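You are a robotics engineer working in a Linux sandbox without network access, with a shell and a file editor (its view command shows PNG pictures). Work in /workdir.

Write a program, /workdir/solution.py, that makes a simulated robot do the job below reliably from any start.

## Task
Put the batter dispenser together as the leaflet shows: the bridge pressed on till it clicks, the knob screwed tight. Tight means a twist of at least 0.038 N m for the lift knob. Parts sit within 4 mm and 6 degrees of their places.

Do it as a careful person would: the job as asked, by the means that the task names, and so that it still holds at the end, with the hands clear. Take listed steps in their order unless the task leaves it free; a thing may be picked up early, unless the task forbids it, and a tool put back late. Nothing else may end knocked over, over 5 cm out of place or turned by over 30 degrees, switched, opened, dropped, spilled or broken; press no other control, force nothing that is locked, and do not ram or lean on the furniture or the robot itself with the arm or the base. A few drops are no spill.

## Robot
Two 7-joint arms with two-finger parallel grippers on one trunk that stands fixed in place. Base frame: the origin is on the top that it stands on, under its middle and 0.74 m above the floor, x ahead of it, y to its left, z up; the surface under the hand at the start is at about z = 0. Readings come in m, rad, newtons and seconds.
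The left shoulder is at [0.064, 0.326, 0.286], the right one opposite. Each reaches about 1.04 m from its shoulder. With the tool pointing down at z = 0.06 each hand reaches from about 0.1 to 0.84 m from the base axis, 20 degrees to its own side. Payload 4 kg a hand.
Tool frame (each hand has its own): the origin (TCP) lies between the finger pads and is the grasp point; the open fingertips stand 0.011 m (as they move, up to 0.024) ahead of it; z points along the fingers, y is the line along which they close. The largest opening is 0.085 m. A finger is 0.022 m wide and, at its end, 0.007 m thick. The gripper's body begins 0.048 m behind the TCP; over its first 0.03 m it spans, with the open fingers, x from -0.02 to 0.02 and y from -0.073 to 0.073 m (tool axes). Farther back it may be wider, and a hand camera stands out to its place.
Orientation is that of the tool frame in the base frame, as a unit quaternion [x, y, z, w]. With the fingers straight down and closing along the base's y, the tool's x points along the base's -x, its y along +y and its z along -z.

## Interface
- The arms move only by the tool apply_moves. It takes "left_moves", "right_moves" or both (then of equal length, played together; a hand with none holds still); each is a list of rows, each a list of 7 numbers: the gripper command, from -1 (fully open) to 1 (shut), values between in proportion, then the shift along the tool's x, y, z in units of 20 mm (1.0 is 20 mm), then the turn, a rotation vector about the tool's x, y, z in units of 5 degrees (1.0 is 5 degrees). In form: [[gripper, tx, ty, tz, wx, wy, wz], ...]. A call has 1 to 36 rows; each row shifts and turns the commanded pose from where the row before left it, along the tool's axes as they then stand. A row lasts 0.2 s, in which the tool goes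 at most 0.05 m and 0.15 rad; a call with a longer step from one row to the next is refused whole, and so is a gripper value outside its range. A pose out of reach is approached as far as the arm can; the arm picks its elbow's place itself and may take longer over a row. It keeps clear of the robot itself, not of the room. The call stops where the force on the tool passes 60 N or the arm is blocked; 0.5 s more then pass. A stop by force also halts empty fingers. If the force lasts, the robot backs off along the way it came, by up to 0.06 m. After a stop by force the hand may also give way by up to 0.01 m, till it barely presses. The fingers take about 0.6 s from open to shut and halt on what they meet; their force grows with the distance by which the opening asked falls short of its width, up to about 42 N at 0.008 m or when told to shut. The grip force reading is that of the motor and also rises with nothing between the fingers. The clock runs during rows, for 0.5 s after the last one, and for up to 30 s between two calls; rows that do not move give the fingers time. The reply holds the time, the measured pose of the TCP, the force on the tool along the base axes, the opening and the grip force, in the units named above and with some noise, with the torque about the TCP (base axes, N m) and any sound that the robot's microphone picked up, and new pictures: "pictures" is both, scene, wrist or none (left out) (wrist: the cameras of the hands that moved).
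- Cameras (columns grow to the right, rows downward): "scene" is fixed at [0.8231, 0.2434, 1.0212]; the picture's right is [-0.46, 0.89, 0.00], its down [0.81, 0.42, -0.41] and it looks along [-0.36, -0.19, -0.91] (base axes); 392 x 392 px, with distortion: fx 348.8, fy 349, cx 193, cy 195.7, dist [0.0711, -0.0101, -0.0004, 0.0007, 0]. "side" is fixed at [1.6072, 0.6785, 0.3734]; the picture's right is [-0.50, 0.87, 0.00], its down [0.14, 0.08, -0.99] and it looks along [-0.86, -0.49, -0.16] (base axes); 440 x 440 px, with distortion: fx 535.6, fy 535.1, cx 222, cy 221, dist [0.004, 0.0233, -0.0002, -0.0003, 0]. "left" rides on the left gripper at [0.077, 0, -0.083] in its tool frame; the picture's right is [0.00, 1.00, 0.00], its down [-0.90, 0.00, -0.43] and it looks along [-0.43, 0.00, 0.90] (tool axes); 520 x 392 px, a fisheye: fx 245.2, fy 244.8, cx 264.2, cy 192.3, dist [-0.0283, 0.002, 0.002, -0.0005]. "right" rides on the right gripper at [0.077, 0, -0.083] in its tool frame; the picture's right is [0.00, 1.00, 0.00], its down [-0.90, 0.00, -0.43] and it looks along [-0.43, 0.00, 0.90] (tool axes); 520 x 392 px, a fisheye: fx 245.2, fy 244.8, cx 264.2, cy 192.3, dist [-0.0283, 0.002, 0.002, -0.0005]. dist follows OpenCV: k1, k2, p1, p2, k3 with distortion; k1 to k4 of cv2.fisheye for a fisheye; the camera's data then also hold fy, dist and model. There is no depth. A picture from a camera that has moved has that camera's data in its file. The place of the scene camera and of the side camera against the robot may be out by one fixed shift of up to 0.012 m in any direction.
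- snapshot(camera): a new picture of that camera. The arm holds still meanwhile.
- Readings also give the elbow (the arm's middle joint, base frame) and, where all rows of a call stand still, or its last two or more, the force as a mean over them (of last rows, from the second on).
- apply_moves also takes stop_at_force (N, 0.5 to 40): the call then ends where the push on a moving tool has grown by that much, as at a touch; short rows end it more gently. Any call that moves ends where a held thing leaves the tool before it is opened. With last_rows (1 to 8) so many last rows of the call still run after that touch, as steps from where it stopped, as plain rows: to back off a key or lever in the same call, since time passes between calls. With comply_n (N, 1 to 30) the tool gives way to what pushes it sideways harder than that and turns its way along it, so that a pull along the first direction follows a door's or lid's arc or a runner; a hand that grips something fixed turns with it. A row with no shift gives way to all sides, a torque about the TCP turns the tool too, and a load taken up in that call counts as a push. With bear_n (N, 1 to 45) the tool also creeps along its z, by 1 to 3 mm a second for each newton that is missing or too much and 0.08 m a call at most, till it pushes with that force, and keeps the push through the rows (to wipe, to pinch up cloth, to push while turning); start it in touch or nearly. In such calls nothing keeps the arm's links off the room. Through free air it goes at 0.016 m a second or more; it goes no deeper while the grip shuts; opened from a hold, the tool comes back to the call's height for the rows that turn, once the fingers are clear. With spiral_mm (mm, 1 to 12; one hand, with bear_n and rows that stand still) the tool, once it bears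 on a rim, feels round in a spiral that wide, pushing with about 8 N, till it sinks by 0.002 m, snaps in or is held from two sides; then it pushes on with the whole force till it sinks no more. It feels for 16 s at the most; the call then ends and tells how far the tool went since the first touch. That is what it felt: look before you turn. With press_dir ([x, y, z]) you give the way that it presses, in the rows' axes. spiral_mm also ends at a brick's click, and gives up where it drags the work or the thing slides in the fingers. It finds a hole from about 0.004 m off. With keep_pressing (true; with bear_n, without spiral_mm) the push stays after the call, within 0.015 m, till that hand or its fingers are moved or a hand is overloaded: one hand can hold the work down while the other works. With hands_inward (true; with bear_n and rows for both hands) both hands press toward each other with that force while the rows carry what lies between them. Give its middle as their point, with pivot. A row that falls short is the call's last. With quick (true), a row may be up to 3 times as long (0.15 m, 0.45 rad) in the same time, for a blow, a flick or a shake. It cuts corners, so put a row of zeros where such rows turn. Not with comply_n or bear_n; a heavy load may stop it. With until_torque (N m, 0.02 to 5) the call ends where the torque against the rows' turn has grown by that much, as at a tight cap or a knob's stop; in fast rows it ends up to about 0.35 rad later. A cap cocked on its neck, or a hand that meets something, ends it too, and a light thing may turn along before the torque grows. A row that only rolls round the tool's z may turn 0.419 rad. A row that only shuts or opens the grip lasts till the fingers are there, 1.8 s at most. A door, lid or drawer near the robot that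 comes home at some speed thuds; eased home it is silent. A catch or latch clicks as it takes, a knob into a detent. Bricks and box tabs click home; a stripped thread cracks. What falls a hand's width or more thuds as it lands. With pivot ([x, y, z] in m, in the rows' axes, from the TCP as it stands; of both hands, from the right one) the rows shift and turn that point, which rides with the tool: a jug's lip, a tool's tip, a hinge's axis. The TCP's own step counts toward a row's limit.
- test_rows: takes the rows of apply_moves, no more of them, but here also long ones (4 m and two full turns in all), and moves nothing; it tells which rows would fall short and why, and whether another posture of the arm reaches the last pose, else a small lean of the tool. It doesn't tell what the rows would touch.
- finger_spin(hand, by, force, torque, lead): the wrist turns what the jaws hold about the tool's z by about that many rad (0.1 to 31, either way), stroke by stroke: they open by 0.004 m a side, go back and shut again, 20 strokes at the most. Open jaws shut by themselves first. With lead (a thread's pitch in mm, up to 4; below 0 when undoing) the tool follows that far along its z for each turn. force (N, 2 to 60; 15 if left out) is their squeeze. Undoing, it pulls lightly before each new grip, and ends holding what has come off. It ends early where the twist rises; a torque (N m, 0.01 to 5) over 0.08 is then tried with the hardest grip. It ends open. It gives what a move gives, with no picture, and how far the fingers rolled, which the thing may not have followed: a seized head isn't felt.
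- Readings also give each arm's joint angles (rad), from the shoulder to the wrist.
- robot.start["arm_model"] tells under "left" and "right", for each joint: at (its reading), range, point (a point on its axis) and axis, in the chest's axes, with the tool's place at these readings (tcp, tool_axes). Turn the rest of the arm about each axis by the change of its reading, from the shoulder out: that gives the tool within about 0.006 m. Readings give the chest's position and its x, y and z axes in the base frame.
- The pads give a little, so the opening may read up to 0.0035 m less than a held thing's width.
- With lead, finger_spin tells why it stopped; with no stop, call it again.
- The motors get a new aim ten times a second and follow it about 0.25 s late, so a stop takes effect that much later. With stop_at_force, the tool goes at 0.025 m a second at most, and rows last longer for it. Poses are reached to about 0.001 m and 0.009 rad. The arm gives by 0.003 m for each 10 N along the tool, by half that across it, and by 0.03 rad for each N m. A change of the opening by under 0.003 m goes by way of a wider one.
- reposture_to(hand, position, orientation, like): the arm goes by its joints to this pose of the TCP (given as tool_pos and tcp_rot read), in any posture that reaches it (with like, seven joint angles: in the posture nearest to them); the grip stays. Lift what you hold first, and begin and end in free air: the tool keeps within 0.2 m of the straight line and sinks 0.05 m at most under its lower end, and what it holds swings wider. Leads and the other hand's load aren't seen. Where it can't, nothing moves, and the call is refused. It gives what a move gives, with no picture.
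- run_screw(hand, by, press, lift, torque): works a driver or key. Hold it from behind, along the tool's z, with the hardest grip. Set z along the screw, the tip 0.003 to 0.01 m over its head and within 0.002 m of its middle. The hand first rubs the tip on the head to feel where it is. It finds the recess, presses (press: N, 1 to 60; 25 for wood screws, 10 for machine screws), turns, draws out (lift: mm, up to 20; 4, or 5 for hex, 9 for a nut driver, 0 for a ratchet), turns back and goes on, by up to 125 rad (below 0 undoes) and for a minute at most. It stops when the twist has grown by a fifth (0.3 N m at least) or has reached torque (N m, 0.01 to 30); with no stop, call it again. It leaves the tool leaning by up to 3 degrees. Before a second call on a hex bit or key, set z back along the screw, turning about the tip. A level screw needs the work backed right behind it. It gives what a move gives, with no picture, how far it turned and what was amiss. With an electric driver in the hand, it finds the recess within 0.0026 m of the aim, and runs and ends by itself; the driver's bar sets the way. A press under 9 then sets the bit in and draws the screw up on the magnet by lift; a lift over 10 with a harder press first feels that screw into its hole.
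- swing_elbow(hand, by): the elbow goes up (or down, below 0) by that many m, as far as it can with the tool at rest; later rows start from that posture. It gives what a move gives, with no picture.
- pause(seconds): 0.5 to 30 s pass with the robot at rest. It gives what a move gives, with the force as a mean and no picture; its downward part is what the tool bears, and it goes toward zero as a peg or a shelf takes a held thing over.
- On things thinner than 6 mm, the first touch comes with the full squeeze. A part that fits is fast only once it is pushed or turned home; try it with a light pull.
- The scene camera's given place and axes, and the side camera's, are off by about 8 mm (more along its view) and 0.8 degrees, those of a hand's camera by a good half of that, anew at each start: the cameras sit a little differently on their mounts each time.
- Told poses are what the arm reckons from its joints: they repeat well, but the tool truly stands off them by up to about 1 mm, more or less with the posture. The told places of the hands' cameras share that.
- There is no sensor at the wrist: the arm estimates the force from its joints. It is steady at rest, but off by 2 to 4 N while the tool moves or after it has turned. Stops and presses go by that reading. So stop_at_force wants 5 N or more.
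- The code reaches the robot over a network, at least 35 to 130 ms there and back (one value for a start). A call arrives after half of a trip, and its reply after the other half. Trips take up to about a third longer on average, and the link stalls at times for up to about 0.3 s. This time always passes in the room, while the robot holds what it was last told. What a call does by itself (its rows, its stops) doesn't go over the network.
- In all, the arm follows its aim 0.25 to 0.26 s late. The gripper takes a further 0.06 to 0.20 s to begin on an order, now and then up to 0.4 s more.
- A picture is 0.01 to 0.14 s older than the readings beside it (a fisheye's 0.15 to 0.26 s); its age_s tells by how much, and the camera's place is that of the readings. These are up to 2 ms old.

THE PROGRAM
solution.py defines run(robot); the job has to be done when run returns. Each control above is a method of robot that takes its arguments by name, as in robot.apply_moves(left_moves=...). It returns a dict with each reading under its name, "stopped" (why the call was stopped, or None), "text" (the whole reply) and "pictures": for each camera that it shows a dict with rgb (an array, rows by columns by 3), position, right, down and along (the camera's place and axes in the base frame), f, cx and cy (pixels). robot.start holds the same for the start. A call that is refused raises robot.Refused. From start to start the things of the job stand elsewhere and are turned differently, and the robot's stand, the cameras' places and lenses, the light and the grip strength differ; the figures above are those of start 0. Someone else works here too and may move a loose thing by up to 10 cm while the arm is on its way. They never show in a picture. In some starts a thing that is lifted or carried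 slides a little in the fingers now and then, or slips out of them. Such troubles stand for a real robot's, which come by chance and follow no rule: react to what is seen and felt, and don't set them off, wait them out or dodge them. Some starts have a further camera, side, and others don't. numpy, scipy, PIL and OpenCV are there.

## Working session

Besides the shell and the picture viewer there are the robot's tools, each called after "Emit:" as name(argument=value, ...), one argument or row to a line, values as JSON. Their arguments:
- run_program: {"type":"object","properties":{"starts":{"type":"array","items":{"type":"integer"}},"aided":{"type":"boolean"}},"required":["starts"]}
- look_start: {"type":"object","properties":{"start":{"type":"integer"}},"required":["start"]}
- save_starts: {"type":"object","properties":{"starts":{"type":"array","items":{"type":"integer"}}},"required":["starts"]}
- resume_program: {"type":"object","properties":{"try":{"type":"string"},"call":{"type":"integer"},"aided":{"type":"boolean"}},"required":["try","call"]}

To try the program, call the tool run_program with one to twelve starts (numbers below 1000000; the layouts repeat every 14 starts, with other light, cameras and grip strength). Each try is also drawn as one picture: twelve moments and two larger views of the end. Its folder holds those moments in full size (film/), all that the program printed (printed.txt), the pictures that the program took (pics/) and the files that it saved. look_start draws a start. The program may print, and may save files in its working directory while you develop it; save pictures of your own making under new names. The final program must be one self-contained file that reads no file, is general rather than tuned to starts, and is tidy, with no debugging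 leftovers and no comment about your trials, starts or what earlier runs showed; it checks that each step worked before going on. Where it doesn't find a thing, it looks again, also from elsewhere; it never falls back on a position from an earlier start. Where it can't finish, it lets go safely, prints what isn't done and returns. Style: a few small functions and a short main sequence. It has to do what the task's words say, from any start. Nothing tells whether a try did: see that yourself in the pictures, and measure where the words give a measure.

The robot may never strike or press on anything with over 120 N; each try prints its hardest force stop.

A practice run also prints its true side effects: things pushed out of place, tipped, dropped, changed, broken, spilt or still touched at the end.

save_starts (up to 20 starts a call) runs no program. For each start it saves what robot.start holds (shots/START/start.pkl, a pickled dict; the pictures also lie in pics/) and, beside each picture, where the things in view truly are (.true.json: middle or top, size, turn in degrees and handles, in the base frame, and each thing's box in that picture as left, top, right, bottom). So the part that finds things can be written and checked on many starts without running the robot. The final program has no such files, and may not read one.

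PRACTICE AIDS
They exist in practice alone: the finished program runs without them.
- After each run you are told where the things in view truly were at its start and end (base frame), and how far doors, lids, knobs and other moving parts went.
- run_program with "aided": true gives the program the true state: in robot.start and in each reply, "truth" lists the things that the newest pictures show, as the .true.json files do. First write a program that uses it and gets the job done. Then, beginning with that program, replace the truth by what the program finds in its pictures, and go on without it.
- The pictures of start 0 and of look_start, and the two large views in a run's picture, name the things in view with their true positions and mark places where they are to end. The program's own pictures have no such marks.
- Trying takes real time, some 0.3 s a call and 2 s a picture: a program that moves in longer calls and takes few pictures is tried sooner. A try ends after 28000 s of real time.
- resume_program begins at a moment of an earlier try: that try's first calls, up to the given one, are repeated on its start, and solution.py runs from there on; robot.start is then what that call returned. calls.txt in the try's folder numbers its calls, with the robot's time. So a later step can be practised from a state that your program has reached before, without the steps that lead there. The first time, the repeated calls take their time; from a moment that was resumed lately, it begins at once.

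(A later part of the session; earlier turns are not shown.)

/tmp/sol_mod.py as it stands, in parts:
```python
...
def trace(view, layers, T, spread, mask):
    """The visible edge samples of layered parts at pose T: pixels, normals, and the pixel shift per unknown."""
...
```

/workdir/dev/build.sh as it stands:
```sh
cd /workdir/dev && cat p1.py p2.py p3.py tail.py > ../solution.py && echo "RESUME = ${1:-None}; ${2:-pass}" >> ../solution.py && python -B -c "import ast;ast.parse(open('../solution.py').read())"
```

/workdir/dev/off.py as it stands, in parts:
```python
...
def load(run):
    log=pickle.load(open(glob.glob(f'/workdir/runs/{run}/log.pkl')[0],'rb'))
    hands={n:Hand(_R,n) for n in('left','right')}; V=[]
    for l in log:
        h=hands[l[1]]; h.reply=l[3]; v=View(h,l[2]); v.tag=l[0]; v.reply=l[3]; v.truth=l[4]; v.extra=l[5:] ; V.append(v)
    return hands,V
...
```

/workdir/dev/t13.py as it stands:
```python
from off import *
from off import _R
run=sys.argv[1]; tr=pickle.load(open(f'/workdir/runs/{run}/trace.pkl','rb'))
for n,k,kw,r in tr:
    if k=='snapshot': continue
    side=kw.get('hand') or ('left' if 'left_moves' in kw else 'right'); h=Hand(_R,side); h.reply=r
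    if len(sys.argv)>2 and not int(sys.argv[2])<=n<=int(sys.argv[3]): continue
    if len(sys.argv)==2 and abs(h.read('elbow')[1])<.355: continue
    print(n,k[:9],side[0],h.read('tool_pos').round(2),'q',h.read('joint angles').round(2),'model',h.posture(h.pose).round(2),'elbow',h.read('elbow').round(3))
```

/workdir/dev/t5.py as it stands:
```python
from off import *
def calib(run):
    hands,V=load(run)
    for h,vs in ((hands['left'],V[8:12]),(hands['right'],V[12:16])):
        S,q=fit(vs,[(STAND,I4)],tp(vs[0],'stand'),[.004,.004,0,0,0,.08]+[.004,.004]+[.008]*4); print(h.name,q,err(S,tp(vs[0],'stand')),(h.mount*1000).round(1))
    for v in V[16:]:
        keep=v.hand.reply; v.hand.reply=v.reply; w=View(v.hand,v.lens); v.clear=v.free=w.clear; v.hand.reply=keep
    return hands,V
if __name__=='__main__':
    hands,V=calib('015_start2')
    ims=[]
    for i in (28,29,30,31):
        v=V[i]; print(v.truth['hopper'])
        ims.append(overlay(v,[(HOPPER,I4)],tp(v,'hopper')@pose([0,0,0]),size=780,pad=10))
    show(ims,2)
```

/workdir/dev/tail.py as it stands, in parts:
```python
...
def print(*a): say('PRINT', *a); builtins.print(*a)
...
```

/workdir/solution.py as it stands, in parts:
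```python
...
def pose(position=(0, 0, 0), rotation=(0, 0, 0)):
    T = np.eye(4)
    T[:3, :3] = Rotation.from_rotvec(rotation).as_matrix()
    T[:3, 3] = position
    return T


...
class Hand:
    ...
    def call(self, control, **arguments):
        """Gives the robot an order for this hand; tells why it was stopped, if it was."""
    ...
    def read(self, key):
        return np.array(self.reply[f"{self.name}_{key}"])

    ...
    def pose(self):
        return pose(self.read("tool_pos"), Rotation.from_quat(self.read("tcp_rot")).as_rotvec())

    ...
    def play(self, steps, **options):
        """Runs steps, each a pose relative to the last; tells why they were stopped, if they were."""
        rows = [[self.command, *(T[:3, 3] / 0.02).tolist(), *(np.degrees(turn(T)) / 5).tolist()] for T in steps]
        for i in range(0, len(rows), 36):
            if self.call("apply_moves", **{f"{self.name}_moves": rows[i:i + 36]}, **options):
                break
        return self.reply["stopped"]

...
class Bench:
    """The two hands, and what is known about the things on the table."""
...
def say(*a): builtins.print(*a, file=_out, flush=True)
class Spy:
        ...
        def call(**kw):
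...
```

```bash
cd /workdir; dev/dv 025_start27 190 | grep -v -e '^locate' -e '^stock' -e '^calib' -e TOUCH -e '^refine' | tail -75; ls runs/025_start27 runs/025_start27/film
```

```text
in hand hopper #161 v31 0.98 err(-0.7 -0.1 1.5) tilt 2.0/2 d [-0.2  2.9  0.1] [0.8 0.2 0.2]
down hopper #164 395s r [0.4365 0.0235 0.1815] F [-1.8 -0.4  0.9] M 0.020 w 0.0047 18.7 true [0.484, 0.021, 0.114] [0.053, 0.174] -70.0 0 off [0.1 0.3 0.4]
seat hopper #175 v33 0.84 err(-0.6 -0.8 0.5) tilt 0.3/1
== rod from call 175
plan rod right cost 0.0 tilt 0
gripped rod #189 439s r [ 0.3078 -0.0297  0.1628] F [-1.3 -1.6 -0.7] M 0.060 w 0.0059 18.7 true [0.308, -0.029, 0.096] [0.008, 0.184] -173.0 0
in hand rod #199 v37 0.89 err(-0.8 -0.6 1.0) tilt 0.2/0 d [ 0.2 -0.3  0. ] [ 0.1  0.  -0. ]
down rod #202 471s r [0.4844 0.0199 0.2116] F [-1.7  0.3  2.1] M 0.080 w 0.0059 19.6 true [0.484, 0.02, 0.145] [0.057, 0.233] 136.0 1 off [1.2 0.2 0.6]
seat rod #213 v39 0.65 err(-0.3 -0.2 0.1) tilt 0.4/1
== spring from call 213
plan spring right cost 0.0 tilt 0
gripped spring #227 515s r [ 0.2657 -0.0358  0.0716] F [-0.8 -0.8 -0.5] M -0.030 w 0.0127 21.1 true [0.266, -0.036, 0.045] [0.026, 0.063] -173.0 0
in hand spring #237 v43 0.96 err(1.4 -2.3 -3.8) tilt 0.1/1 d [-3.9 -0.6  3. ] [-0.   0.3 -0. ]
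stuck spring #242 538s r [0.4827 0.0248 0.2781] F [-1.3  0.6  0. ] M 0.140 w 0.0127 21.0 true [0.484, 0.024, 0.251] [0.233, 0.27] 95.0 1 off [ 0.9 -0.4 21.1]
stuck spring #245 541s r [0.4804 0.0267 0.278 ] F [0.5 1.1 2.1] M -0.090 w 0.0127 20.6 true [0.482, 0.026, 0.251] [0.233, 0.27] 94.0 1 off [-0.3  0.4 21. ]
stuck spring #248 547s r [0.4833 0.0243 0.2661] F [0.7 1.6 3.1] M 0.250 w 0.0127 20.7 true [0.484, 0.023, 0.239] [0.221, 0.258] 95.0 1 off [0.4 0.1 9.1]
stuck spring #251 550s r [0.483  0.0258 0.2661] F [ 0.7 -0.6  2.4] M 0.280 w 0.0127 20.8 true [0.484, 0.025, 0.239] [0.221, 0.258] 95.0 1 off [ 0.2 -0.5  9.1]
stuck spring #254 554s r [0.4812 0.0246 0.266 ] F [ 1.9 -0.7  1.3] M 0.130 w 0.0127 20.6 true [0.482, 0.024, 0.239] [0.221, 0.258] 94.0 1 off [0.5 0.4 9. ]
stuck spring #257 557s r [0.4806 0.0282 0.2664] F [ 1.7 -1.4  2.2] M -0.040 w 0.0127 20.6 true [0.481, 0.027, 0.24] [0.221, 0.258] 95.0 1 off [1.  0.9 9.4]
down spring #260 562s r [0.4845 0.0229 0.254 ] F [-0.2 -0.3  2.2] M 0.010 w 0.0127 21.0 true [0.485, 0.022, 0.227] [0.209, 0.246] 95.0 1 off [ 0.6 -0.3 -3. ]
seat spring #273 v45 0.75 err(0.1 -0.1 -0.3) tilt 0.3/1
== bridge from call 273
plan bridge right cost 0.1 tilt 0
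gripped bridge #287 611s r [ 0.5519 -0.1429  0.0407] F [0.9 0.2 0.2] M -0.020 w 0.022 21.0 true [0.552, -0.142, 0.014] [0.0, 0.027] -5.0 0
in hand bridge #297 v49 0.79 err(-0.6 -1.2 -0.4 0.4d) tilt 0.2/0 d [-0.4  0.1 -0.2] [ 0.1  0.1 -0.1]
down bridge #302 637s r [0.484  0.022  0.2451] F [ 3.9  0.3 -0.5] M -0.090 w 0.022 21.3 true [0.484, 0.022, 0.218] [0.204, 0.232] -44.0 0 off [-0.4 -0.2 -4.2]
   #304 644s apply_moves down bridge heard: snap
down bridge #304 644s r [0.4834 0.021  0.2046] F [-1.3  0.6  3.3] M 0.170 w 0.022 20.6 true [0.484, 0.022, 0.177] [0.164, 0.191] -44.0 1 off [ 0.2  0.3 -0.7]
seat bridge #315 v51 0.87 err(-0.5 -0.6 0.9 0.2d) tilt 0.1/1
== knob from call 315
plan knob right cost 10.6 tilt 0
gripped knob #329 684s r [ 0.2244 -0.0401  0.0595] F [-1.1 -0.8 -0.5] M -0.230 w 0.0301 20.7 true [0.225, -0.04, 0.04] [0.026, 0.054] -173.0 0
in hand knob #339 v55 0.82 err(0.5 0.2 -0.7) tilt 0.2/0 d [-0.9 -0.3 -0. ] [-0. -0.  0.]
on tip knob #343 706s r [0.4833 0.0219 0.2641] F [2.  0.3 1.8] M 0.150 w 0.0295 20.7 true [0.484, 0.022, 0.245] [0.231, 0.259] 177.0 1
gripped rod #353 732s l [0.4701 0.0182 0.2071] F [0.  0.1 0. ] M -0.110 w 0.0059 18.9 true [0.483, 0.021, 0.145] [0.057, 0.233] 137.0 0
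rolled knob #354 740s r [0.4831 0.0213 0.2632] F [ 2.3 -0.7  5.1] M 0.130 w 0.0295 21.0 true [0.483, 0.022, 0.244] [0.23, 0.258] -111.0 0
pulled knob #355 742s r [0.4826 0.0211 0.2672] F [ 5.3  1.  -6.8] M 0.030 w 0.0295 20.7 true [0.483, 0.021, 0.248] [0.234, 0.262] -110.0 0
   #357 806s finger_spin pulled knob fingers rolled: 12.217 | strokes: 5
spun knob #357 806s r [0.4842 0.0217 0.2627] F [2.3 2.1 2.8] M 0.150 w 0.0437 0.0 true [0.484, 0.022, 0.242] [0.228, 0.256] -86.0 1
   #358 866s finger_spin spun knob fingers rolled: 13.439 | strokes: 5
spun knob #358 866s r [0.4838 0.0217 0.261 ] F [1.2 2.3 3.3] M 0.200 w 0.0443 0.1 true [0.484, 0.022, 0.24] [0.226, 0.254] -137.0 0
   #359 914s finger_spin spun knob fingers rolled: 6.528 | strokes: 5 | stopped: the twist at the wrist rose to the torque asked for
spun knob #359 914s r [0.4844 0.0214 0.26  ] F [ 2.5 -1.4  2.7] M 0.390 w 0.0443 0.1 true [0.484, 0.022, 0.239] [0.225, 0.253] -159.0 1
   #360 920s finger_spin spun knob fingers rolled: 0.506 | strokes: 1
spun knob #360 920s r [0.4843 0.0214 0.2601] F [ 2.8 -1.3  2.9] M 0.250 w 0.0443 0.1 true [0.484, 0.022, 0.239] [0.225, 0.253] 172.0 1
   #365 938s finger_spin spun knob fingers rolled: 0.035 | strokes: 2 | stopped: the twist at the wrist rose to the torque asked for
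spun knob #365 938s r [0.484  0.0216 0.2604] F [3.9 0.4 3.4] M 0.290 w 0.0443 0.2 true [0.484, 0.022, 0.239] [0.225, 0.253] 137.0 1
   #366 952s finger_spin spun knob fingers rolled: 0.506 | strokes: 2
spun knob #366 952s r [0.4838 0.0215 0.2605] F [ 2.5 -0.1  3.5] M 0.180 w 0.0443 0.1 true [0.484, 0.022, 0.239] [0.225, 0.253] 100.0 1
   #371 970s finger_spin spun knob fingers rolled: 0.052 | strokes: 2 | stopped: the twist at the wrist rose to the torque asked for
spun knob #371 970s r [0.4843 0.0216 0.2603] F [ 0.5 -1.6  3.8] M 0.340 w 0.0443 0.0 true [0.484, 0.022, 0.239] [0.225, 0.253] 70.0 1
   #372 976s finger_spin spun knob fingers rolled: 0.506 | strokes: 1
spun knob #372 976s r [0.4845 0.0216 0.2604] F [2.3 0.1 2.2] M 0.250 w 0.0443 0.0 true [0.484, 0.022, 0.239] [0.225, 0.253] 42.0 1
   #377 994s finger_spin spun knob fingers rolled: 0.017 | strokes: 2 | stopped: the twist at the wrist rose to the torque asked for
spun knob #377 994s r [0.4842 0.0217 0.2608] F [ 1.6 -1.   2.8] M 0.250 w 0.0443 0.1 true [0.484, 0.022, 0.239] [0.225, 0.253] 14.0 1
   #378 1000s finger_spin spun knob fingers rolled: 0.506 | strokes: 1
spun knob #378 1000s r [0.484  0.0218 0.2608] F [0.6 0.4 2.4] M 0.250 w 0.045 0.1 true [0.484, 0.022, 0.239] [0.225, 0.253] -14.0 1
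   #383 1027s finger_spin spun knob fingers rolled: 0.035 | strokes: 2 | stopped: the twist at the wrist rose to the torque asked for
spun knob #383 1027s r [0.4846 0.0216 0.2603] F [ 1.7 -0.5  1.5] M 0.380 w 0.0443 0.1 true [0.484, 0.022, 0.239] [0.225, 0.253] -45.0 1
   #384 1041s finger_spin spun knob fingers rolled: 0.506 | strokes: 2
spun knob #384 1041s r [0.4845 0.0216 0.2604] F [2.8 1.5 4.7] M 0.270 w 0.0443 0.1 true [0.484, 0.022, 0.239] [0.225, 0.253] -81.0 1
   #389 1059s finger_spin spun knob fingers rolled: 0.035 | strokes: 2 | stopped: the twist at the wrist rose to the torque asked for
spun knob #389 1059s r [0.4846 0.0217 0.2606] F [ 2.3 -0.5  2.9] M 0.300 w 0.0443 0.1 true [0.484, 0.022, 0.239] [0.225, 0.253] -112.0 1
   #390 1065s finger_spin spun knob fingers rolled: 0.506 | strokes: 1
spun knob #390 1065s r [0.4847 0.0216 0.2607] F [2.7 0.4 2.9] M 0.280 w 0.045 0.1 true [0.484, 0.022, 0.239] [0.225, 0.253] -140.0 1
   #395 1083s finger_spin spun knob fingers rolled: 0.035 | strokes: 2 | stopped: the twist at the wrist rose to the torque asked for
spun knob #395 1083s r [0.4845 0.0214 0.2607] F [ 1.2 -0.6  1.9] M 0.230 w 0.045 0.2 true [0.483, 0.022, 0.239] [0.225, 0.253] -169.0 1
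   #396 1096s finger_spin spun knob fingers rolled: 0.506 | strokes: 2
spun knob #396 1096s r [0.4843 0.0212 0.2609] F [ 2.6 -1.1  3.3] M 0.430 w 0.0443 0.0 true [0.483, 0.021, 0.239] [0.225, 0.253] 157.0 1
   #401 1114s finger_spin spun knob fingers rolled: 0.035 | strokes: 2 | stopped: the twist at the wrist rose to the torque asked for
spun knob #401 1114s r [0.4845 0.0211 0.2603] F [ 3.6 -1.4  3.5] M 0.150 w 0.0443 0.1 true [0.483, 0.022, 0.239] [0.225, 0.253] 126.0 1
   #402 1120s finger_spin spun knob fingers rolled: 0.506 | strokes: 1
spun knob #402 1120s r [0.4846 0.0211 0.26  ] F [1.5 0.7 2.6] M 0.270 w 0.0443 0.1 true [0.484, 0.022, 0.239] [0.225, 0.253] 98.0 1
PRINT Not done: the knob did not get tight. Not mounted: nothing.
END #413 1149s cpu 47
runs/025_start27:
calls.txt
dev.txt
film
film.png
log.pkl
notes.pkl
pics
printed.txt
solution.py
states.pkl
trace.pkl

runs/025_start27/film:
00_0s.png
01_58s.png
02_84s.png
03_135s.png
04_189s.png
05_277s.png
06_346s.png
07_481s.png
08_599s.png
09_866s.png
10_1027s.png
11_1149s.png
```

```bash
cd /workdir/dev; python t13.py 025_start23 156 172; dev=../runs/025_start23; grep -n -e '#15[0-9]' -e '#16[0-9]' -e '#17[0-2]' $dev/dev.txt | cut -c1-260
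```

```text
156 pause r [ 0.44 -0.3   0.88] q [ 0.32 -0.08  0.01  0.49  0.29  1.54 -0.13] model [ 0.32 -0.07  0.    0.49  0.29  1.55 -0.13] elbow [ 0.032 -0.345  0.705]
158 apply_mov l [0.28 0.23 0.32] q [ 0.76 -0.17  0.29  1.97  0.05  1.34  0.61] model [ 0.41 -0.16 -0.    1.96 -0.    1.34  0.69] elbow [0.013 0.383 0.701]
159 pause r [ 0.44 -0.3   0.88] q [ 0.32 -0.08  0.01  0.49  0.29  1.54 -0.13] model [ 0.31 -0.07  0.    0.49  0.29  1.55 -0.13] elbow [ 0.032 -0.345  0.705]
161 apply_mov l [0.28 0.23 0.32] q [ 0.76 -0.18  0.29  1.97  0.05  1.34  0.61] model [ 0.4  -0.16 -0.    1.96 -0.    1.34  0.69] elbow [0.012 0.383 0.7  ]
162 reposture l [0.45 0.24 0.32] q [-0.04  0.63 -0.31  1.11 -0.04  1.93  0.  ] model [ 0.12  0.6   0.    1.12 -0.16  1.94  0.13] elbow [0.305 0.346 0.628]
163 apply_mov l [0.45 0.24 0.29] q [-0.04  0.64 -0.3   1.19 -0.03  1.83  0.02] model [ 0.12  0.62  0.    1.19 -0.15  1.85  0.15] elbow [0.311 0.346 0.623]
164 apply_mov l [0.45 0.24 0.27] q [-0.04  0.66 -0.3   1.23 -0.03  1.78  0.02] model [ 0.12  0.64  0.    1.23 -0.15  1.79  0.16] elbow [0.316 0.346 0.62 ]
165 pause r [ 0.44 -0.3   0.88] q [ 0.32 -0.08  0.01  0.49  0.29  1.54 -0.13] model [ 0.31 -0.07  0.    0.49  0.29  1.55 -0.13] elbow [ 0.032 -0.345  0.705]
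167 apply_mov l [0.42 0.23 0.1 ] q [-0.02  0.88 -0.27  1.47  0.    1.41  0.05] model [ 0.13  0.85  0.    1.48 -0.16  1.43  0.21] elbow [0.382 0.343 0.556]
168 pause r [ 0.44 -0.3   0.88] q [ 0.32 -0.08  0.01  0.49  0.29  1.54 -0.13] model [ 0.32 -0.07  0.    0.49  0.29  1.55 -0.13] elbow [ 0.032 -0.345  0.705]
170 apply_mov l [0.42 0.23 0.1 ] q [-0.02  0.88 -0.27  1.47  0.    1.42  0.05] model [ 0.13  0.85  0.    1.48 -0.16  1.43  0.21] elbow [0.382 0.342 0.556]
171 apply_mov l [0.39 0.23 0.06] q [-0.02  0.9  -0.26  1.6   0.    1.26  0.05] model [ 0.14  0.87  0.    1.61 -0.17  1.28  0.22] elbow [0.388 0.342 0.549]
172 apply_mov l [0.39 0.23 0.06] q [-0.01  0.9  -0.26  1.59  0.    1.28  0.04] model [ 0.15  0.88  0.    1.6  -0.17  1.29  0.22] elbow [0.389 0.34  0.548]
44:   #151 354s apply_moves gripped hopper right hand out of reach, approached as far as the arm can: row 5 (row 5: joint 6 at its end (1 is at the shoulder); short by 0.004 m and 0.0 rad)
46:far hopper #160 v31 0.80 ERR[-0. -0. -1.] lean 63/63
47:near hopper #160 v31 0.78 ERR[-0. -0. -1.] lean 63/63
52:   #162 379s reposture_to plan hopper the left forearm leant on something, up to 20 N | stopped (left hand): the arm was blocked (forearm on something outside); the commanded pose is now the measured one
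53:   #163 381s apply_moves plan hopper the left forearm leant on something, up to 50 N | stopped in row 2 (left hand): the arm was blocked; the commanded pose is now the measured one
54:   #164 383s apply_moves plan hopper the left forearm leant on something, up to 50 N | stopped in row 2 (left hand): the arm was blocked (forearm on something outside); the commanded pose is now the measured one
55:   #165 384s pause plan hopper the left forearm leant on something, up to 5 N
56:locate hopper #166 v32 0.79 ERR[-1. -0. -2.] lean 63/63
57:   #167 392s apply_moves locate hopper the left forearm leant on something, up to 11 N
58:locate hopper #169 v33 0.88 ERR[-1. -0. -0.] lean 63/63
```

View /workdir/runs/025_start23/film.png

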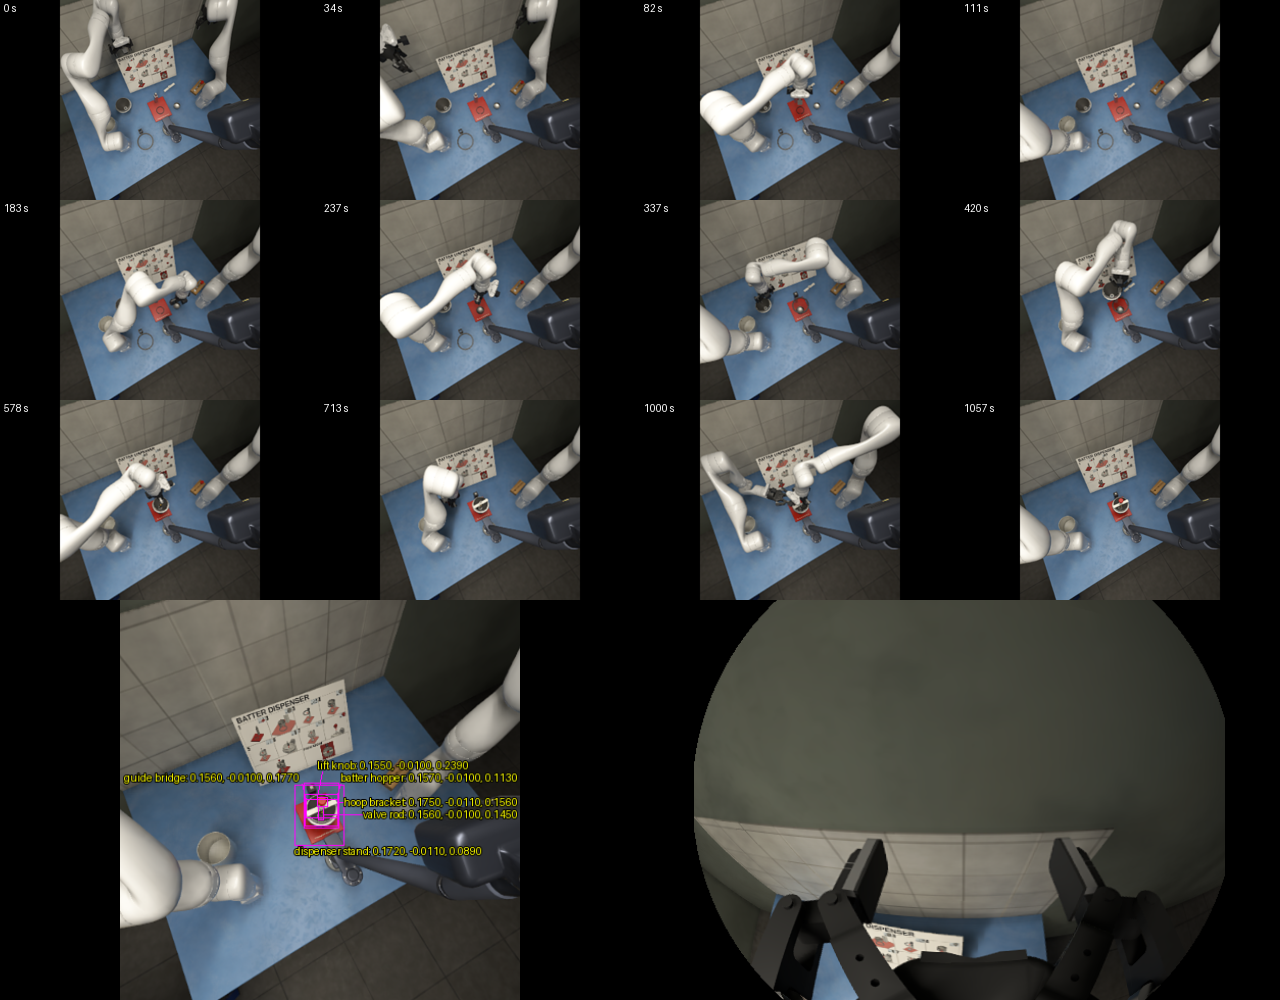

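```bash
cd /workdir; ls runs/025_start23/film; cat runs/025_start23/printed.txt | tail -20; ls shots shots/9 shots/9/pics 2>/dev/null | head -60; cat shots/9/pics/*scene.true.json | python -c "
import json,sys
d=json.load(sys.stdin)
for t in (d if isinstance(d,list) else d.get('things',d)): print(t)
" | cut -c1-260
```

```text
00_0s.png
01_34s.png
02_82s.png
03_111s.png
04_183s.png
05_237s.png
06_337s.png
07_420s.png
08_578s.png
09_713s.png
10_1000s.png
11_1057s.png
Trying again: the hopper slipped out.
shots:
0
1
10
11
12
13
2
3
4
5
6
7
8
9

shots/9:
pics
start.pkl

shots/9/pics:
000_left.json
000_left.png
000_left.true.json
000_right.json
000_right.png
000_right.true.json
000_scene.json
000_scene.png
000_scene.true.json
000_side.json
000_side.png
000_side.true.json
{'name': 'dispenser stand', 'centre': [0.172, -0.012, 0.089], 'size': [0.14, 0.17, 0.178], 'yaw': -94.0, 'tilt': 0, 'foot_top_z': [0.0, 0.178], 'box': [153, 170, 209, 232]}
{'name': 'drip cup', 'centre': [0.126, -0.142, 0.015], 'size': [0.05, 0.05, 0.03], 'yaw': -26.0, 'tilt': 0, 'foot_top_z': [0.0, 0.03], 'box': [211, 186, 225, 201]}
{'name': 'hoop bracket', 'centre': [0.024, 0.195, 0.017], 'size': [0.118, 0.153, 0.034], 'yaw': -91.0, 'tilt': 0, 'foot_top_z': [0.0, 0.034], 'box': [138, 248, 173, 292]}
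{'name': 'batter hopper', 'centre': [0.299, 0.218, 0.06], 'size': [0.114, 0.114, 0.12], 'yaw': -15.0, 'tilt': 0, 'foot_top_z': [0.0, 0.12], 'box': [83, 185, 119, 219]}
{'name': 'valve rod', 'centre': [0.167, -0.337, 0.096], 'size': [0.022, 0.022, 0.176], 'yaw': -71.0, 'tilt': 0, 'foot_top_z': [0.008, 0.184], 'box': [252, 137, 266, 159]}
{'name': 'valve spring', 'centre': [0.181, -0.377, 0.045], 'size': [0.013, 0.013, 0.037], 'yaw': -71.0, 'tilt': 0, 'foot_top_z': [0.026, 0.063]}
{'name': 'guide bridge', 'centre': [0.294, -0.172, 0.014], 'size': [0.111, 0.021, 0.027], 'yaw': 101.0, 'tilt': 0, 'foot_top_z': [0.0, 0.027], 'box': [187, 142, 211, 165]}
{'name': 'lift knob', 'centre': [0.195, -0.417, 0.04], 'size': [0.03, 0.03, 0.028], 'yaw': -71.0, 'tilt': 0, 'foot_top_z': [0.026, 0.054], 'box': [265, 133, 273, 142]}
{'name': 'leaflet', 'centre': [0.482, -0.084, 0.133], 'size': [0.42, 0.193, 0.265], 'yaw': -95.0, 'tilt': 0, 'foot_top_z': [0.0, 0.265], 'box': [70, 44, 213, 173]}
{'name': 'parts block', 'centre': [0.181, -0.377, 0.023], 'size': [0.13, 0.06, 0.046], 'yaw': -71.0, 'tilt': 0, 'foot_top_z': [0.0, 0.046], 'box': [244, 131, 277, 168]}
```

```bash
cd /workdir/dev; grep -h -o -e 'the [a-z]* [a-z ]* leant on something' -e 'blocked[^;]*' ../runs/*/dev.txt | sort | uniq -c; cat > t19.py <<'E'
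import pickle,sys
for run in sys.argv[1:]:
    tr=pickle.load(open(f'/workdir/runs/{run}/trace.pkl','rb')); T={}
    on=False
    for n,k,kw,r in tr:
        for t in r.get('truth') or []: T[t['name'].split()[-1]]=t
        if k=='finger_spin': on=True
        if on and (k=='finger_spin' or 'bear_n' in kw):
            print(run,n,k,kw.get('torque'),kw.get('by'),kw.get('bear_n'),'twist' in r['text'],'knob-rod',(T['knob']['yaw']-T['rod']['yaw'])%360,'rod',T['rod']['yaw'],'bridge',T['bridge']['yaw'],'z',T['knob']['foot_top_z'], r['left_grasp_force'], r['right_grasp_force'])
E
python t19.py 025_start27 025_start23 | cut -c1-150; cat exp5.py
```

```text
      1 blocked
      2 blocked (forearm on something outside)
      1 blocked (upper arm on something outside)
      5 the left forearm leant on something
      4 the right upper arm leant on something
025_start27 357 finger_spin 0.03 20 None False knob-rod 130.0 rod 144.0 bridge -44.0 z [0.228, 0.256] 19.5 0.0
025_start27 358 finger_spin 0.03 20 None False knob-rod 78.0 rod 145.0 bridge -40.0 z [0.226, 0.254] 18.7 0.1
025_start27 359 finger_spin 0.03 20 None True knob-rod 53.0 rod 148.0 bridge -40.0 z [0.225, 0.253] 18.8 0.1
025_start27 360 finger_spin 0.05 0.5 None False knob-rod 51.0 rod 121.0 bridge -40.0 z [0.225, 0.253] 18.9 0.1
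025_start27 364 apply_moves None None 6 False knob-rod 47.0 rod 100.0 bridge -40.0 z [0.224, 0.253] 18.9 21.0
025_start27 365 finger_spin 0.03 20 None True knob-rod 46.0 rod 91.0 bridge -40.0 z [0.225, 0.253] 19.2 0.2
025_start27 366 finger_spin 0.05 0.5 None False knob-rod 46.0 rod 54.0 bridge -40.0 z [0.225, 0.253] 19.5 0.1
025_start27 370 apply_moves None None 6 False knob-rod 47.0 rod 28.0 bridge -40.0 z [0.225, 0.253] 19.3 20.8
025_start27 371 finger_spin 0.03 20 None True knob-rod 47.0 rod 23.0 bridge -40.0 z [0.225, 0.253] 19.3 0.0
025_start27 372 finger_spin 0.05 0.5 None False knob-rod 47.0 rod -5.0 bridge -40.0 z [0.225, 0.253] 18.5 0.0
025_start27 376 apply_moves None None 6 False knob-rod 47.0 rod -31.0 bridge -40.0 z [0.225, 0.253] 19.3 20.8
025_start27 377 finger_spin 0.03 20 None True knob-rod 46.0 rod -32.0 bridge -40.0 z [0.225, 0.253] 19.2 0.1
025_start27 378 finger_spin 0.05 0.5 None False knob-rod 47.0 rod -61.0 bridge -40.0 z [0.225, 0.253] 19.0 0.1
025_start27 382 apply_moves None None 6 False knob-rod 42.0 rod -82.0 bridge -40.0 z [0.224, 0.253] 19.1 20.7
025_start27 383 finger_spin 0.03 20 None True knob-rod 43.0 rod -88.0 bridge -40.0 z [0.225, 0.253] 18.6 0.1
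025_start27 384 finger_spin 0.05 0.5 None False knob-rod 43.0 rod -124.0 bridge -40.0 z [0.225, 0.253] 19.2 0.1
025_start27 388 apply_moves None None 6 False knob-rod 43.0 rod -150.0 bridge -40.0 z [0.224, 0.253] 19.6 20.8
025_start27 389 finger_spin 0.03 20 None True knob-rod 42.0 rod -154.0 bridge -40.0 z [0.225, 0.253] 19.4 0.1
025_start27 390 finger_spin 0.05 0.5 None False knob-rod 43.0 rod 177.0 bridge -40.0 z [0.225, 0.253] 19.7 0.1
025_start27 394 apply_moves None None 6 False knob-rod 41.0 rod 153.0 bridge -40.0 z [0.225, 0.253] 19.4 20.3
025_start27 395 finger_spin 0.03 20 None True knob-rod 41.0 rod 150.0 bridge -40.0 z [0.225, 0.253] 19.2 0.2
025_start27 396 finger_spin 0.05 0.5 None False knob-rod 41.0 rod 116.0 bridge -40.0 z [0.225, 0.253] 19.5 0.0
025_start27 400 apply_moves None None 6 False knob-rod 41.0 rod 90.0 bridge -40.0 z [0.225, 0.253] 19.8 21.1
025_start27 401 finger_spin 0.03 20 None True knob-rod 41.0 rod 85.0 bridge -40.0 z [0.225, 0.253] 19.1 0.1
025_start27 402 finger_spin 0.05 0.5 None False knob-rod 41.0 rod 57.0 bridge -40.0 z [0.225, 0.253] 18.9 0.1
025_start27 406 apply_moves None None 6 False knob-rod 41.0 rod 31.0 bridge -40.0 z [0.225, 0.253] 18.4 20.7
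025_start23 385 finger_spin 0.03 20 None False knob-rod 345.0 rod -33.0 bridge -88.0 z [0.228, 0.256] 27.8 0.1
025_start23 386 finger_spin 0.03 20 None False knob-rod 165.0 rod -33.0 bridge -88.0 z [0.225, 0.254] 27.4 0.1
025_start23 387 finger_spin 0.03 20 None True knob-rod 291.0 rod -29.0 bridge -88.0 z [0.225, 0.253] 28.0 0.0
025_start23 388 finger_spin 0.05 0.5 None True knob-rod 288.0 rod -33.0 bridge -88.0 z [0.225, 0.253] 27.9 0.0

def resume(robot, *a):
    bench = Bench(robot); h, o = bench.hands; h.command = 0.; o.command = 1.0
    def st(tag):
        k, r = TRUE['knob'], TRUE['rod']
        say(tag, 'knob-rod', (k['yaw'] - r['yaw']) % 360, 'rod', r['yaw'], 'bridge', TRUE['bridge']['yaw'], 'z', k['foot_top_z'], r['foot_top_z'], 'M', h.read('wrist_torque')[2], 'F', h.read('force'), 'tcp z', h.pose[2, 3].round(4), 'q7', h.read('joint angles')[6])
    h.grip(0.045)
    h.play([spin(-0.25)] * 16); st('back')
    h.grip(0)
    for f in (0, 5, 10, 14):
        if f: h.play([pose()] * 8, bear_n=f); st('bear %d' % f)
        for _ in range(2):
            h.play([spin(0.03)] * 10, **(dict(bear_n=f) if f else {})); st('roll %d' % f)
        h.play([spin(0.03)] * 10, until_torque=0.03, **(dict(bear_n=f) if f else {})); st('roll until %d' % f)
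    h.play([pose()] * 8, bear_n=2); h.grip(0.045); st('open')
    h.call('finger_spin', hand='left', by=.3, force=15, torque=.05, lead=1.0); st('spin')
RESUME = (1,)
```

```bash
cd /workdir/dev; cat t14.py; cat t4.py; cat ../runs/025_start27/calls.txt | sed -n '355,366p' | cut -c1-200
```

```text
from off import *
runs=[f'014_start{s}' for s in (0,1,2,3,5,7,9,10,11,12)]+['016_start4','017_start2','018_start14','018_start15','018_start23','018_start27']
mounts=pickle.load(open('/tmp/mounts.pkl','rb'))
for run in runs:
    hands,V=load(run); n=6 if run<'015' else 8
    b=Bench(type('R',(),dict(start={}))); b.table=bare_colour(V[:n]); t0=time.time()
    T,q=b.search(STAND,V[:n]); out='%s stand %.2f%s'%(run,q,err(T,tp(V[n-1],'stand'),STAND))
    if run!='018_start14':
      for h,vs in ((hands['left'],V[n:n+4]),(hands['right'],V[n+4:n+8])):
        if all(v.hand is h for v in vs): fit(vs,[(STAND,I4)],tp(vs[0],'stand'),[0.004, 0.004, 0, 0, 0, 0.08, 0.004, 0.004]+[.008]*4)
      for p in (BLOCK,CUP,HOOP,HOPPER,BRIDGE):
        T,q=b.search(p,V[:n+8]); out+=' %s %.2f%s'%(p.name,q,err(T,tp(V[n+7],p.name),p) if p.name in V[n+7].truth else '?')
    print(out,'%.0fs'%(time.time()-t0),flush=True)
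from off import *
import t5
mounts=pickle.load(open('/tmp/mounts.pkl','rb'))
import json
def truth(s):
    T={}
    for f in glob.glob(f'/workdir/shots/{s}/pics/*.true.json'):
        for t in json.load(open(f))['things']: T[{'bracket':'hoop'}.get(t['name'].split()[-1],t['name'].split()[-1])]=t
    return T
for s in [int(a) for a in sys.argv[1:]] or (0,1,2,3,5,7,9,10,11,12):
    t0=time.time(); hands,V=load(f'014_start{s}'); sv=V[:14]
    for h in hands.values(): h.mount=mounts[s,h.name]
    b=Bench(type('R',(),dict(start={}))); b.table=bare_colour(sv[:6])
    for p in (STAND,BLOCK,CUP,HOOP,HOPPER,BRIDGE): b.at[p]=tp(sv[-1],p.name)
    b.take_stock(sv,()); out=f'{s:2d} room %.2f %.2f'%(b.hands[0].room,b.hands[1].room)
    for p in (CUP,HOOP,HOPPER,ROD,SPRING,BRIDGE,KNOB):
        c,h,H,T=b.plan(p); G=b.seat(h,p,H)
        out+=' | %s %s t%.0f %.0f/%.0f'%(p.name,h.name[0],np.degrees(np.arccos(-.99999*H[2,2])),c-G[0],G[0])
        b.forget(p); b.riders[STAND][p]=lifted(I4,p.seat)
    for g in b.hands:
        c,(_,_,T)=b.rod_holds(g)[0]; out+=' | help %s %.0f %.0f'%(g.name[0],c,np.degrees(np.arctan2(*T[1::-1,2])))
    print(out,flush=True)
355 741.9 s apply_moves
356 744.4 s apply_moves
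357 806.0 s finger_spin
358 865.9 s finger_spin
359 914.5 s finger_spin
360 920.5 s finger_spin
361 921.3 s apply_moves
362 922.3 s apply_moves
363 923.5 s apply_moves
364 927.1 s apply_moves
365 938.4 s finger_spin
366 951.7 s finger_spin
```

```bash
cd /workdir/dev; cat > exp6.py <<'E'

def resume(robot, *a):
    bench = Bench(robot); o, h = bench.hands; h.command = 0.; o.command = 1.0
    def st(tag):
        k, r = TRUE['knob'], TRUE['rod']
        say(tag, 'knob-rod', (k['yaw'] - r['yaw']) % 360, 'rod', r['yaw'], 'bridge', TRUE['bridge']['yaw'], 'z', k['foot_top_z'], r['foot_top_z'], 'Fh', o.read('force'), o.pose[:3, 3])
    def sp(t):
        h.call('finger_spin', hand='right', by=.5, force=15, torque=t, lead=1.0); st('spin %.3f' % t)
    sp(.04); sp(.045)
    for f in (5, 8):
        o.play([pose()] * 8, bear_n=f, press_dir=(-o.pose[2, :3]).tolist(), keep_pressing=True); st('bear %d' % f)
        sp(.045); sp(.05); sp(.06); sp(.07)
RESUME = (1,)
E
sh build.sh; cat exp6.py >> ../solution.py
```

```text
(no output)
```

Emit:
resume_program(
  try="025_start27",
  call=359,
  aided=true,
)

```text
start 27: the program ran to its end; ended at 1024 s after 12 calls; force stops 0; side effects: bd rod is still touched; picture: runs/026_start27/film.png
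truly, at the start (base frame, m): dispenser stand middle [0.474, 0.011, 0.089], turned 136.0 degrees; drip cup middle [0.297, 0.132, 0.015], turned -70.0 degrees; hoop bracket middle [0.693, 0.056, 0.017], turned 100.0 degrees; batter hopper middle [0.74, -0.109, 0.06], turned -27.0 degrees; valve rod middle [0.308, -0.03, 0.096], turned -173.0 degrees; valve spring middle [0.266, -0.035, 0.045], turned -173.0 degrees; guide bridge middle [0.552, -0.142, 0.014], turned -5.0 degrees; lift knob middle [0.225, -0.04, 0.04], turned -173.0 degrees; leaflet middle [0.514, -0.319, 0.133], turned 177.0 degrees; parts block middle [0.266, -0.035, 0.023], turned -173.0 degrees
truly, at the end (base frame, m): dispenser stand middle [0.474, 0.011, 0.089], turned 136.0 degrees; drip cup middle [0.484, 0.021, 0.027], turned 22.0 degrees; hoop bracket middle [0.472, 0.009, 0.156], turned 136.0 degrees; batter hopper middle [0.482, 0.021, 0.113], turned -66.0 degrees; valve rod middle [0.483, 0.021, 0.145], turned 53.0 degrees; valve spring middle [0.483, 0.021, 0.153], turned 29.0 degrees; guide bridge middle [0.483, 0.022, 0.177], turned -40.0 degrees; lift knob middle [0.484, 0.022, 0.239], turned 94.0 degrees; parts block middle [0.266, -0.035, 0.023], turned -173.0 degrees; leaflet middle [0.514, -0.319, 0.133], turned 177.0 degrees; draining pot middle [0.87, -0.025, 0.052], turned -180.0 degrees
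```

```bash
cd /workdir; dev/dv 026_start27 200
```

```text
   #1 926s finger_spin  fingers rolled: 0.035 | strokes: 2 | stopped: the twist at the wrist rose to the torque asked for
spin 0.040 knob-rod 51.0 rod 144.0 bridge -40.0 z [0.225, 0.253] [0.057, 0.233] Fh [ 0.6 -1.4 -0.6] [0.4705 0.0181 0.2071]
   #2 932s finger_spin  fingers rolled: 0.506 | strokes: 1
spin 0.045 knob-rod 51.0 rod 115.0 bridge -40.0 z [0.225, 0.253] [0.057, 0.233] Fh [ 0.6 -1.4 -0.6] [0.4705 0.0181 0.2071]
bear 5 knob-rod 51.0 rod 115.0 bridge -40.0 z [0.224, 0.253] [0.057, 0.233] Fh [ 0.  -1.3  5. ] [0.4707 0.0182 0.2067]
   #4 946s finger_spin  fingers rolled: 0.035 | strokes: 2 | stopped: the twist at the wrist rose to the torque asked for
spin 0.045 knob-rod 43.0 rod 118.0 bridge -40.0 z [0.224, 0.253] [0.056, 0.233] Fh [ 0.  -1.3  5. ] [0.4707 0.0182 0.2067]
   #5 957s finger_spin  fingers rolled: 0.035 | strokes: 2 | stopped: the twist at the wrist rose to the torque asked for
spin 0.050 knob-rod 41.0 rod 117.0 bridge -40.0 z [0.224, 0.253] [0.057, 0.233] Fh [ 0.  -1.3  5. ] [0.4707 0.0182 0.2067]
   #6 969s finger_spin  fingers rolled: 0.035 | strokes: 2 | stopped: the twist at the wrist rose to the torque asked for
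spin 0.060 knob-rod 41.0 rod 110.0 bridge -40.0 z [0.224, 0.253] [0.057, 0.233] Fh [ 0.  -1.3  5. ] [0.4707 0.0182 0.2067]
   #7 975s finger_spin  fingers rolled: 0.506 | strokes: 1
spin 0.070 knob-rod 41.0 rod 82.0 bridge -40.0 z [0.224, 0.253] [0.057, 0.233] Fh [ 0.  -1.3  5. ] [0.4707 0.0182 0.2067]
bear 8 knob-rod 41.0 rod 82.0 bridge -40.0 z [0.224, 0.253] [0.056, 0.233] Fh [1.  1.1 8. ] [0.471  0.0182 0.2052]
   #9 988s finger_spin  fingers rolled: 0.0 | strokes: 2 | stopped: the twist at the wrist rose to the torque asked for
spin 0.045 knob-rod 41.0 rod 81.0 bridge -40.0 z [0.224, 0.253] [0.056, 0.233] Fh [1.  1.1 8. ] [0.471  0.0182 0.2052]
   #10 1000s finger_spin  fingers rolled: 0.035 | strokes: 2 | stopped: the twist at the wrist rose to the torque asked for
spin 0.050 knob-rod 41.0 rod 78.0 bridge -40.0 z [0.224, 0.253] [0.056, 0.233] Fh [1.  1.1 8. ] [0.471  0.0182 0.2052]
   #11 1011s finger_spin  fingers rolled: 0.035 | strokes: 2 | stopped: the twist at the wrist rose to the torque asked for
spin 0.060 knob-rod 41.0 rod 72.0 bridge -40.0 z [0.224, 0.253] [0.056, 0.233] Fh [1.  1.1 8. ] [0.471  0.0182 0.2052]
   #12 1024s finger_spin  fingers rolled: 0.297 | strokes: 2 | stopped: the twist at the wrist rose to the torque asked for
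spin 0.070 knob-rod 41.0 rod 53.0 bridge -40.0 z [0.224, 0.253] [0.056, 0.233] Fh [1.  1.1 8. ] [0.471  0.0182 0.2052]
END #12 1024s cpu 1362
```

```bash
cd /workdir; for r in runs/01[5-9]* runs/02[0-5]*; do grep -H '^in hand' $r/dev.txt | sed 's/runs.//; s/.dev.txt//' ; done | cut -c1-170
```

```text
015_start2:in hand cup #80 v19 0.90 err(0.6 -0.2 1.7) tilt 1.0/0 d [-0.8  0.7 -1.2] [-0.1  0.6  0. ]
015_start2:in hand hoop #117 v25 0.88 err(0.8 -0.5 2.7 -0.3d) tilt 0.6/0 d [-0.1 -0.2 -1.2] [-0.5  0.   0.1]
015_start2:in hand hopper #154 v31 0.83 err(0.7 -0.6 5.1) tilt 0.5/2 d [ 1.3 -0.4  0.7] [-0.3 -0.2 -0.3]
015_start4:in hand cup #80 v19 0.78 err(-0.1 0.2 0.4) tilt 0.5/0 d [-0.7  0.4 -0.5] [-0.2  0.2 -0. ]
016_start4:in hand cup #80 v19 0.81 err(-1.0 0.6 2.6) tilt 0.2/0 d [ 1.4  0.4 -1.4] [-0.1  0.2 -0. ]
016_start4:in hand hoop #118 v25 0.93 err(-1.0 1.1 0.7 0.3d) tilt 0.1/0 d [-2.1  0.4 -0.6] [-0.1 -0.  -0.3]
016_start4:in hand hopper #156 v31 0.75 err(1.0 0.4 -0.1) tilt 0.8/0 d [-0.6  1.3  0.4] [-0.4 -0.6 -0. ]
016_start4:in hand rod #193 v37 0.94 err(0.6 0.6 1.1) tilt 0.6/0 d [0.7 0.1 0.1] [ 0.1 -0.5 -0. ]
016_start4:in hand spring #228 v43 0.92 err(-0.3 0.5 -1.0) tilt 0.2/0 d [-1.4  0.1 -0.1] [ 0.  0. -0.]
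016_start4:in hand bridge #264 v49 0.96 err(-0.6 1.4 0.5 -0.7d) tilt 0.2/0 d [-1.5 -0.2 -0.4] [-0.  -0.  -0.2]
016_start4:in hand knob #302 v55 0.66 err(3.8 1.8 -6.4) tilt 2.2/0 d [-2.4  0.1  5.9] [ 0.  -2.4  0. ]
017_start2:in hand cup #80 v19 0.87 err(1.4 -1.3 0.1) tilt 0.3/0 d [-1.6 -0.3 -0.2] [ 0.2  0.4 -0. ]
017_start2:in hand hoop #119 v25 0.86 err(0.4 -0.7 -0.2 -0.1d) tilt 0.3/0 d [-1.4 -0.3 -0.2] [ 0.   0.1 -0.2]
017_start2:in hand hopper #158 v31 0.95 err(1.7 -0.6 2.1) tilt 0.8/1 d [ 1.1 -0.9  0.2] [-0.8 -0.4 -0.6]
017_start2:in hand rod #197 v37 0.96 err(1.4 -0.4 0.1) tilt 0.2/0 d [-1.1 -0.5 -0.1] [ 0.1 -0.2 -0. ]
017_start2:in hand spring #235 v43 0.91 err(0.2 -0.5 0.1) tilt 0.6/0 d [-0.7 -0.4  0.1] [ 0.2 -0.4  0. ]
017_start2:in hand bridge #277 v49 0.80 err(0.1 -0.0 1.4 -1.0d) tilt 0.5/1 d [-0.   0.1 -0.2] [ 0.1  0.1 -0. ]
017_start2:in hand knob #316 v55 0.82 err(-0.1 -1.5 -0.7) tilt 0.1/0 d [-1.  -0.1 -0.1] [ 0.  -0.1 -0. ]
018_start15:in hand cup #91 v23 0.85 err(-0.6 0.7 0.8) tilt 0.1/0 d [ 0.5 -0.1 -0.1] [ 0.  -0.1 -0. ]
018_start15:in hand hoop #128 v29 0.84 err(-1.1 -0.6 -0.3 0.4d) tilt 0.3/0 d [0.2 0.8 0.2] [ 0.1  0.1 -0.3]
018_start15:in hand hopper #168 v35 0.86 err(-1.3 0.4 1.2) tilt 1.1/1 d [ 0.1 -0.9 -0.3] [ 0.6 -0.7 -0. ]
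018_start15:in hand rod #207 v41 0.89 err(1.0 -0.2 2.8) tilt 1.3/0 d [ 2.3  0.1 -3.7] [ 0.1 -1.3 -0. ]
018_start15:in hand spring #244 v47 0.91 err(0.8 1.9 -0.7) tilt 0.1/0 d [-1.3 -0.  -0. ] [ 0.  -0.2  0. ]
018_start15:in hand spring #263 v49 0.65 err(-0.2 8.4 -9.1) tilt 9.3/50 d [-7.   0.4  3.2] [-0.2 -9.3 -0. ]
018_start15:in hand bridge #308 v55 0.85 err(-0.6 -0.0 0.5 -0.6d) tilt 0.5/0 d [-1.8 -0.5 -0.1] [ 0.1 -0.  -0.2]
018_start15:in hand knob #349 v61 0.79 err(0.6 0.8 1.2) tilt 0.5/0 d [ 1.8 -0.1 -1.9] [ 0.  -0.4 -0. ]
018_start15:in hand knob #380 v64 0.37 err(-2.1 0.9 1.4) tilt 2.9/27 d [ 1.2 -0.4  1.9] [ 0.  -2.3 -0. ]
018_start15:in hand knob #390 v66 0.21 err(-0.8 4.5 -4.8) tilt 1.5/14 d [1.2 0.1 0.1] [ 0. -0.  0.]
018_start15:in hand knob #400 v68 0.37 err(-2.5 2.4 6.7) tilt 1.9/30 d [ -0.8  -0.2 -11.7] [ 0.   1.6 -0. ]
018_start27:in hand cup #103 v25 0.75 err(-1.4 -0.5 0.9) tilt 0.6/1 d [-0.3  0.4 -0.3] [-0.  -0.2  0. ]
018_start27:in hand hoop #142 v31 0.82 err(-0.4 1.0 0.8 0.9d) tilt 0.2/0 d [ 0.6 -0.1  0.2] [ 0.  -0.2 -0.3]
020_start15:in hand spring #228 v1 0.85 err(0.6 2.1 -0.9) tilt 0.4/0 d [-0.9  0.4  0. ] [ 0.  -0.2  0. ]
025_start23:in hand cup #79 v19 0.72 err(1.0 -0.0 0.3) tilt 0.3/0 d [-1.1 -0.5  0.2] [-0.   0.3  0. ]
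025_start23:in hand hoop #118 v25 0.91 err(1.1 0.4 -0.7 -0.4d) tilt 0.5/0 d [0.7 0.6 0.5] [-0.3 -0.6  0.3]
025_start23:in hand hopper #184 v35 0.86 err(1.5 -0.5 0.6) tilt 0.9/1 d [-0.2 -2.   0.1] [-0.7  0.5 -0.4]
025_start23:in hand rod #222 v41 0.78 err(-0.1 0.6 0.3) tilt 0.2/1 d [ 0.5 -0.4  0. ] [-0.   0.2 -0. ]
025_start23:in hand spring #258 v47 0.84 err(0.0 1.2 -2.7) tilt 0.6/1 d [-0.1 -0.5  0. ] [ 0.  -0.3  0. ]
025_start23:in hand bridge #300 v53 0.63 err(-0.3 0.6 -0.8 -6.1d) tilt 0.1/0 d [1.2 0.  0.2] [-0.   0.1  0. ]
025_start23:in hand knob #367 v61 0.84 err(1.2 0.3 0.4) tilt 0.1/0 d [-1.5 -0.2  0.2] [-0.  -0.1 -0. ]
025_start27:in hand cup #79 v19 0.81 err(0.3 -0.8 0.9) tilt 0.4/1 d [ 0.1 -0.6 -0.3] [-0.1  0.3  0. ]
025_start27:in hand hoop #115 v25 0.82 err(-0.4 0.5 -1.0 0.8d) tilt 0.3/0 d [-0.6  0.   5.4] [ 0.2  0.1 -0.5]
025_start27:in hand hopper #161 v31 0.98 err(-0.7 -0.1 1.5) tilt 2.0/2 d [-0.2  2.9  0.1] [0.8 0.2 0.2]
025_start27:in hand rod #199 v37 0.89 err(-0.8 -0.6 1.0) tilt 0.2/0 d [ 0.2 -0.3  0. ] [ 0.1  0.  -0. ]
025_start27:in hand spring #237 v43 0.96 err(1.4 -2.3 -3.8) tilt 0.1/1 d [-3.9 -0.6  3. ] [-0.   0.3 -0. ]
025_start27:in hand bridge #297 v49 0.79 err(-0.6 -1.2 -0.4 0.4d) tilt 0.2/0 d [-0.4  0.1 -0.2] [ 0.1  0.1 -0.1]
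025_start27:in hand knob #339 v55 0.82 err(0.5 0.2 -0.7) tilt 0.2/0 d [-0.9 -0.3 -0. ] [-0. -0.  0.]
```

```bash
cd /workdir/dev; cat t8.py; cat t5.py; cat sub.py
```

```text
from off import *
import t5
def notes(run): return pickle.load(open(f'/workdir/runs/{run}/notes.pkl','rb'))
def crop(v,P,r=60,size=480):
    u=v.project(np.array([P]))[0]; s=size/(2*r)
    M=np.array([[s,0,(.5-u[0]+r)*s-.5],[0,s,(.5-u[1]+r)*s-.5]])
    return cv2.warpAffine((255*(v.lens['rgb']/255)**.75).astype(np.uint8),M,(size,size),flags=cv2.INTER_CUBIC)
if __name__=='__main__':
    hands,V=t5.calib('016_start4'); N=notes('016_start4'); ims=[]
    for tag,name,i,a in N:
        if tag=='in hand' and name in('knob','spring','rod','bridge'):
            P=dict(knob=KNOB,spring=SPRING,rod=ROD,bridge=BRIDGE)[name]
            ims+=[crop(V[i],carry(V[i].tool,Z*.015),70),overlay(V[i],[(P,I4)],a[0],size=480,pad=25)]
        if tag=='refine' and name=='rod' and i>40:
            ims+=[overlay(V[j],[(TIP,I4)],a[0],size=480,pad=25) for j in(i-1,i)]
    show(ims,4)
from off import *
def calib(run):
    hands,V=load(run)
    for h,vs in ((hands['left'],V[8:12]),(hands['right'],V[12:16])):
        S,q=fit(vs,[(STAND,I4)],tp(vs[0],'stand'),[.004,.004,0,0,0,.08]+[.004,.004]+[.008]*4); print(h.name,q,err(S,tp(vs[0],'stand')),(h.mount*1000).round(1))
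    for v in V[16:]:
        keep=v.hand.reply; v.hand.reply=v.reply; w=View(v.hand,v.lens); v.clear=v.free=w.clear; v.hand.reply=keep
    return hands,V
if __name__=='__main__':
    hands,V=calib('015_start2')
    ims=[]
    for i in (28,29,30,31):
        v=V[i]; print(v.truth['hopper'])
        ims.append(overlay(v,[(HOPPER,I4)],tp(v,'hopper')@pose([0,0,0]),size=780,pad=10))
    show(ims,2)
def sub(f,a,b):
    s=open(f).read(); assert s.count(a)==1,(f,s.count(a),a); open(f,'w').write(s.replace(a,b))
```

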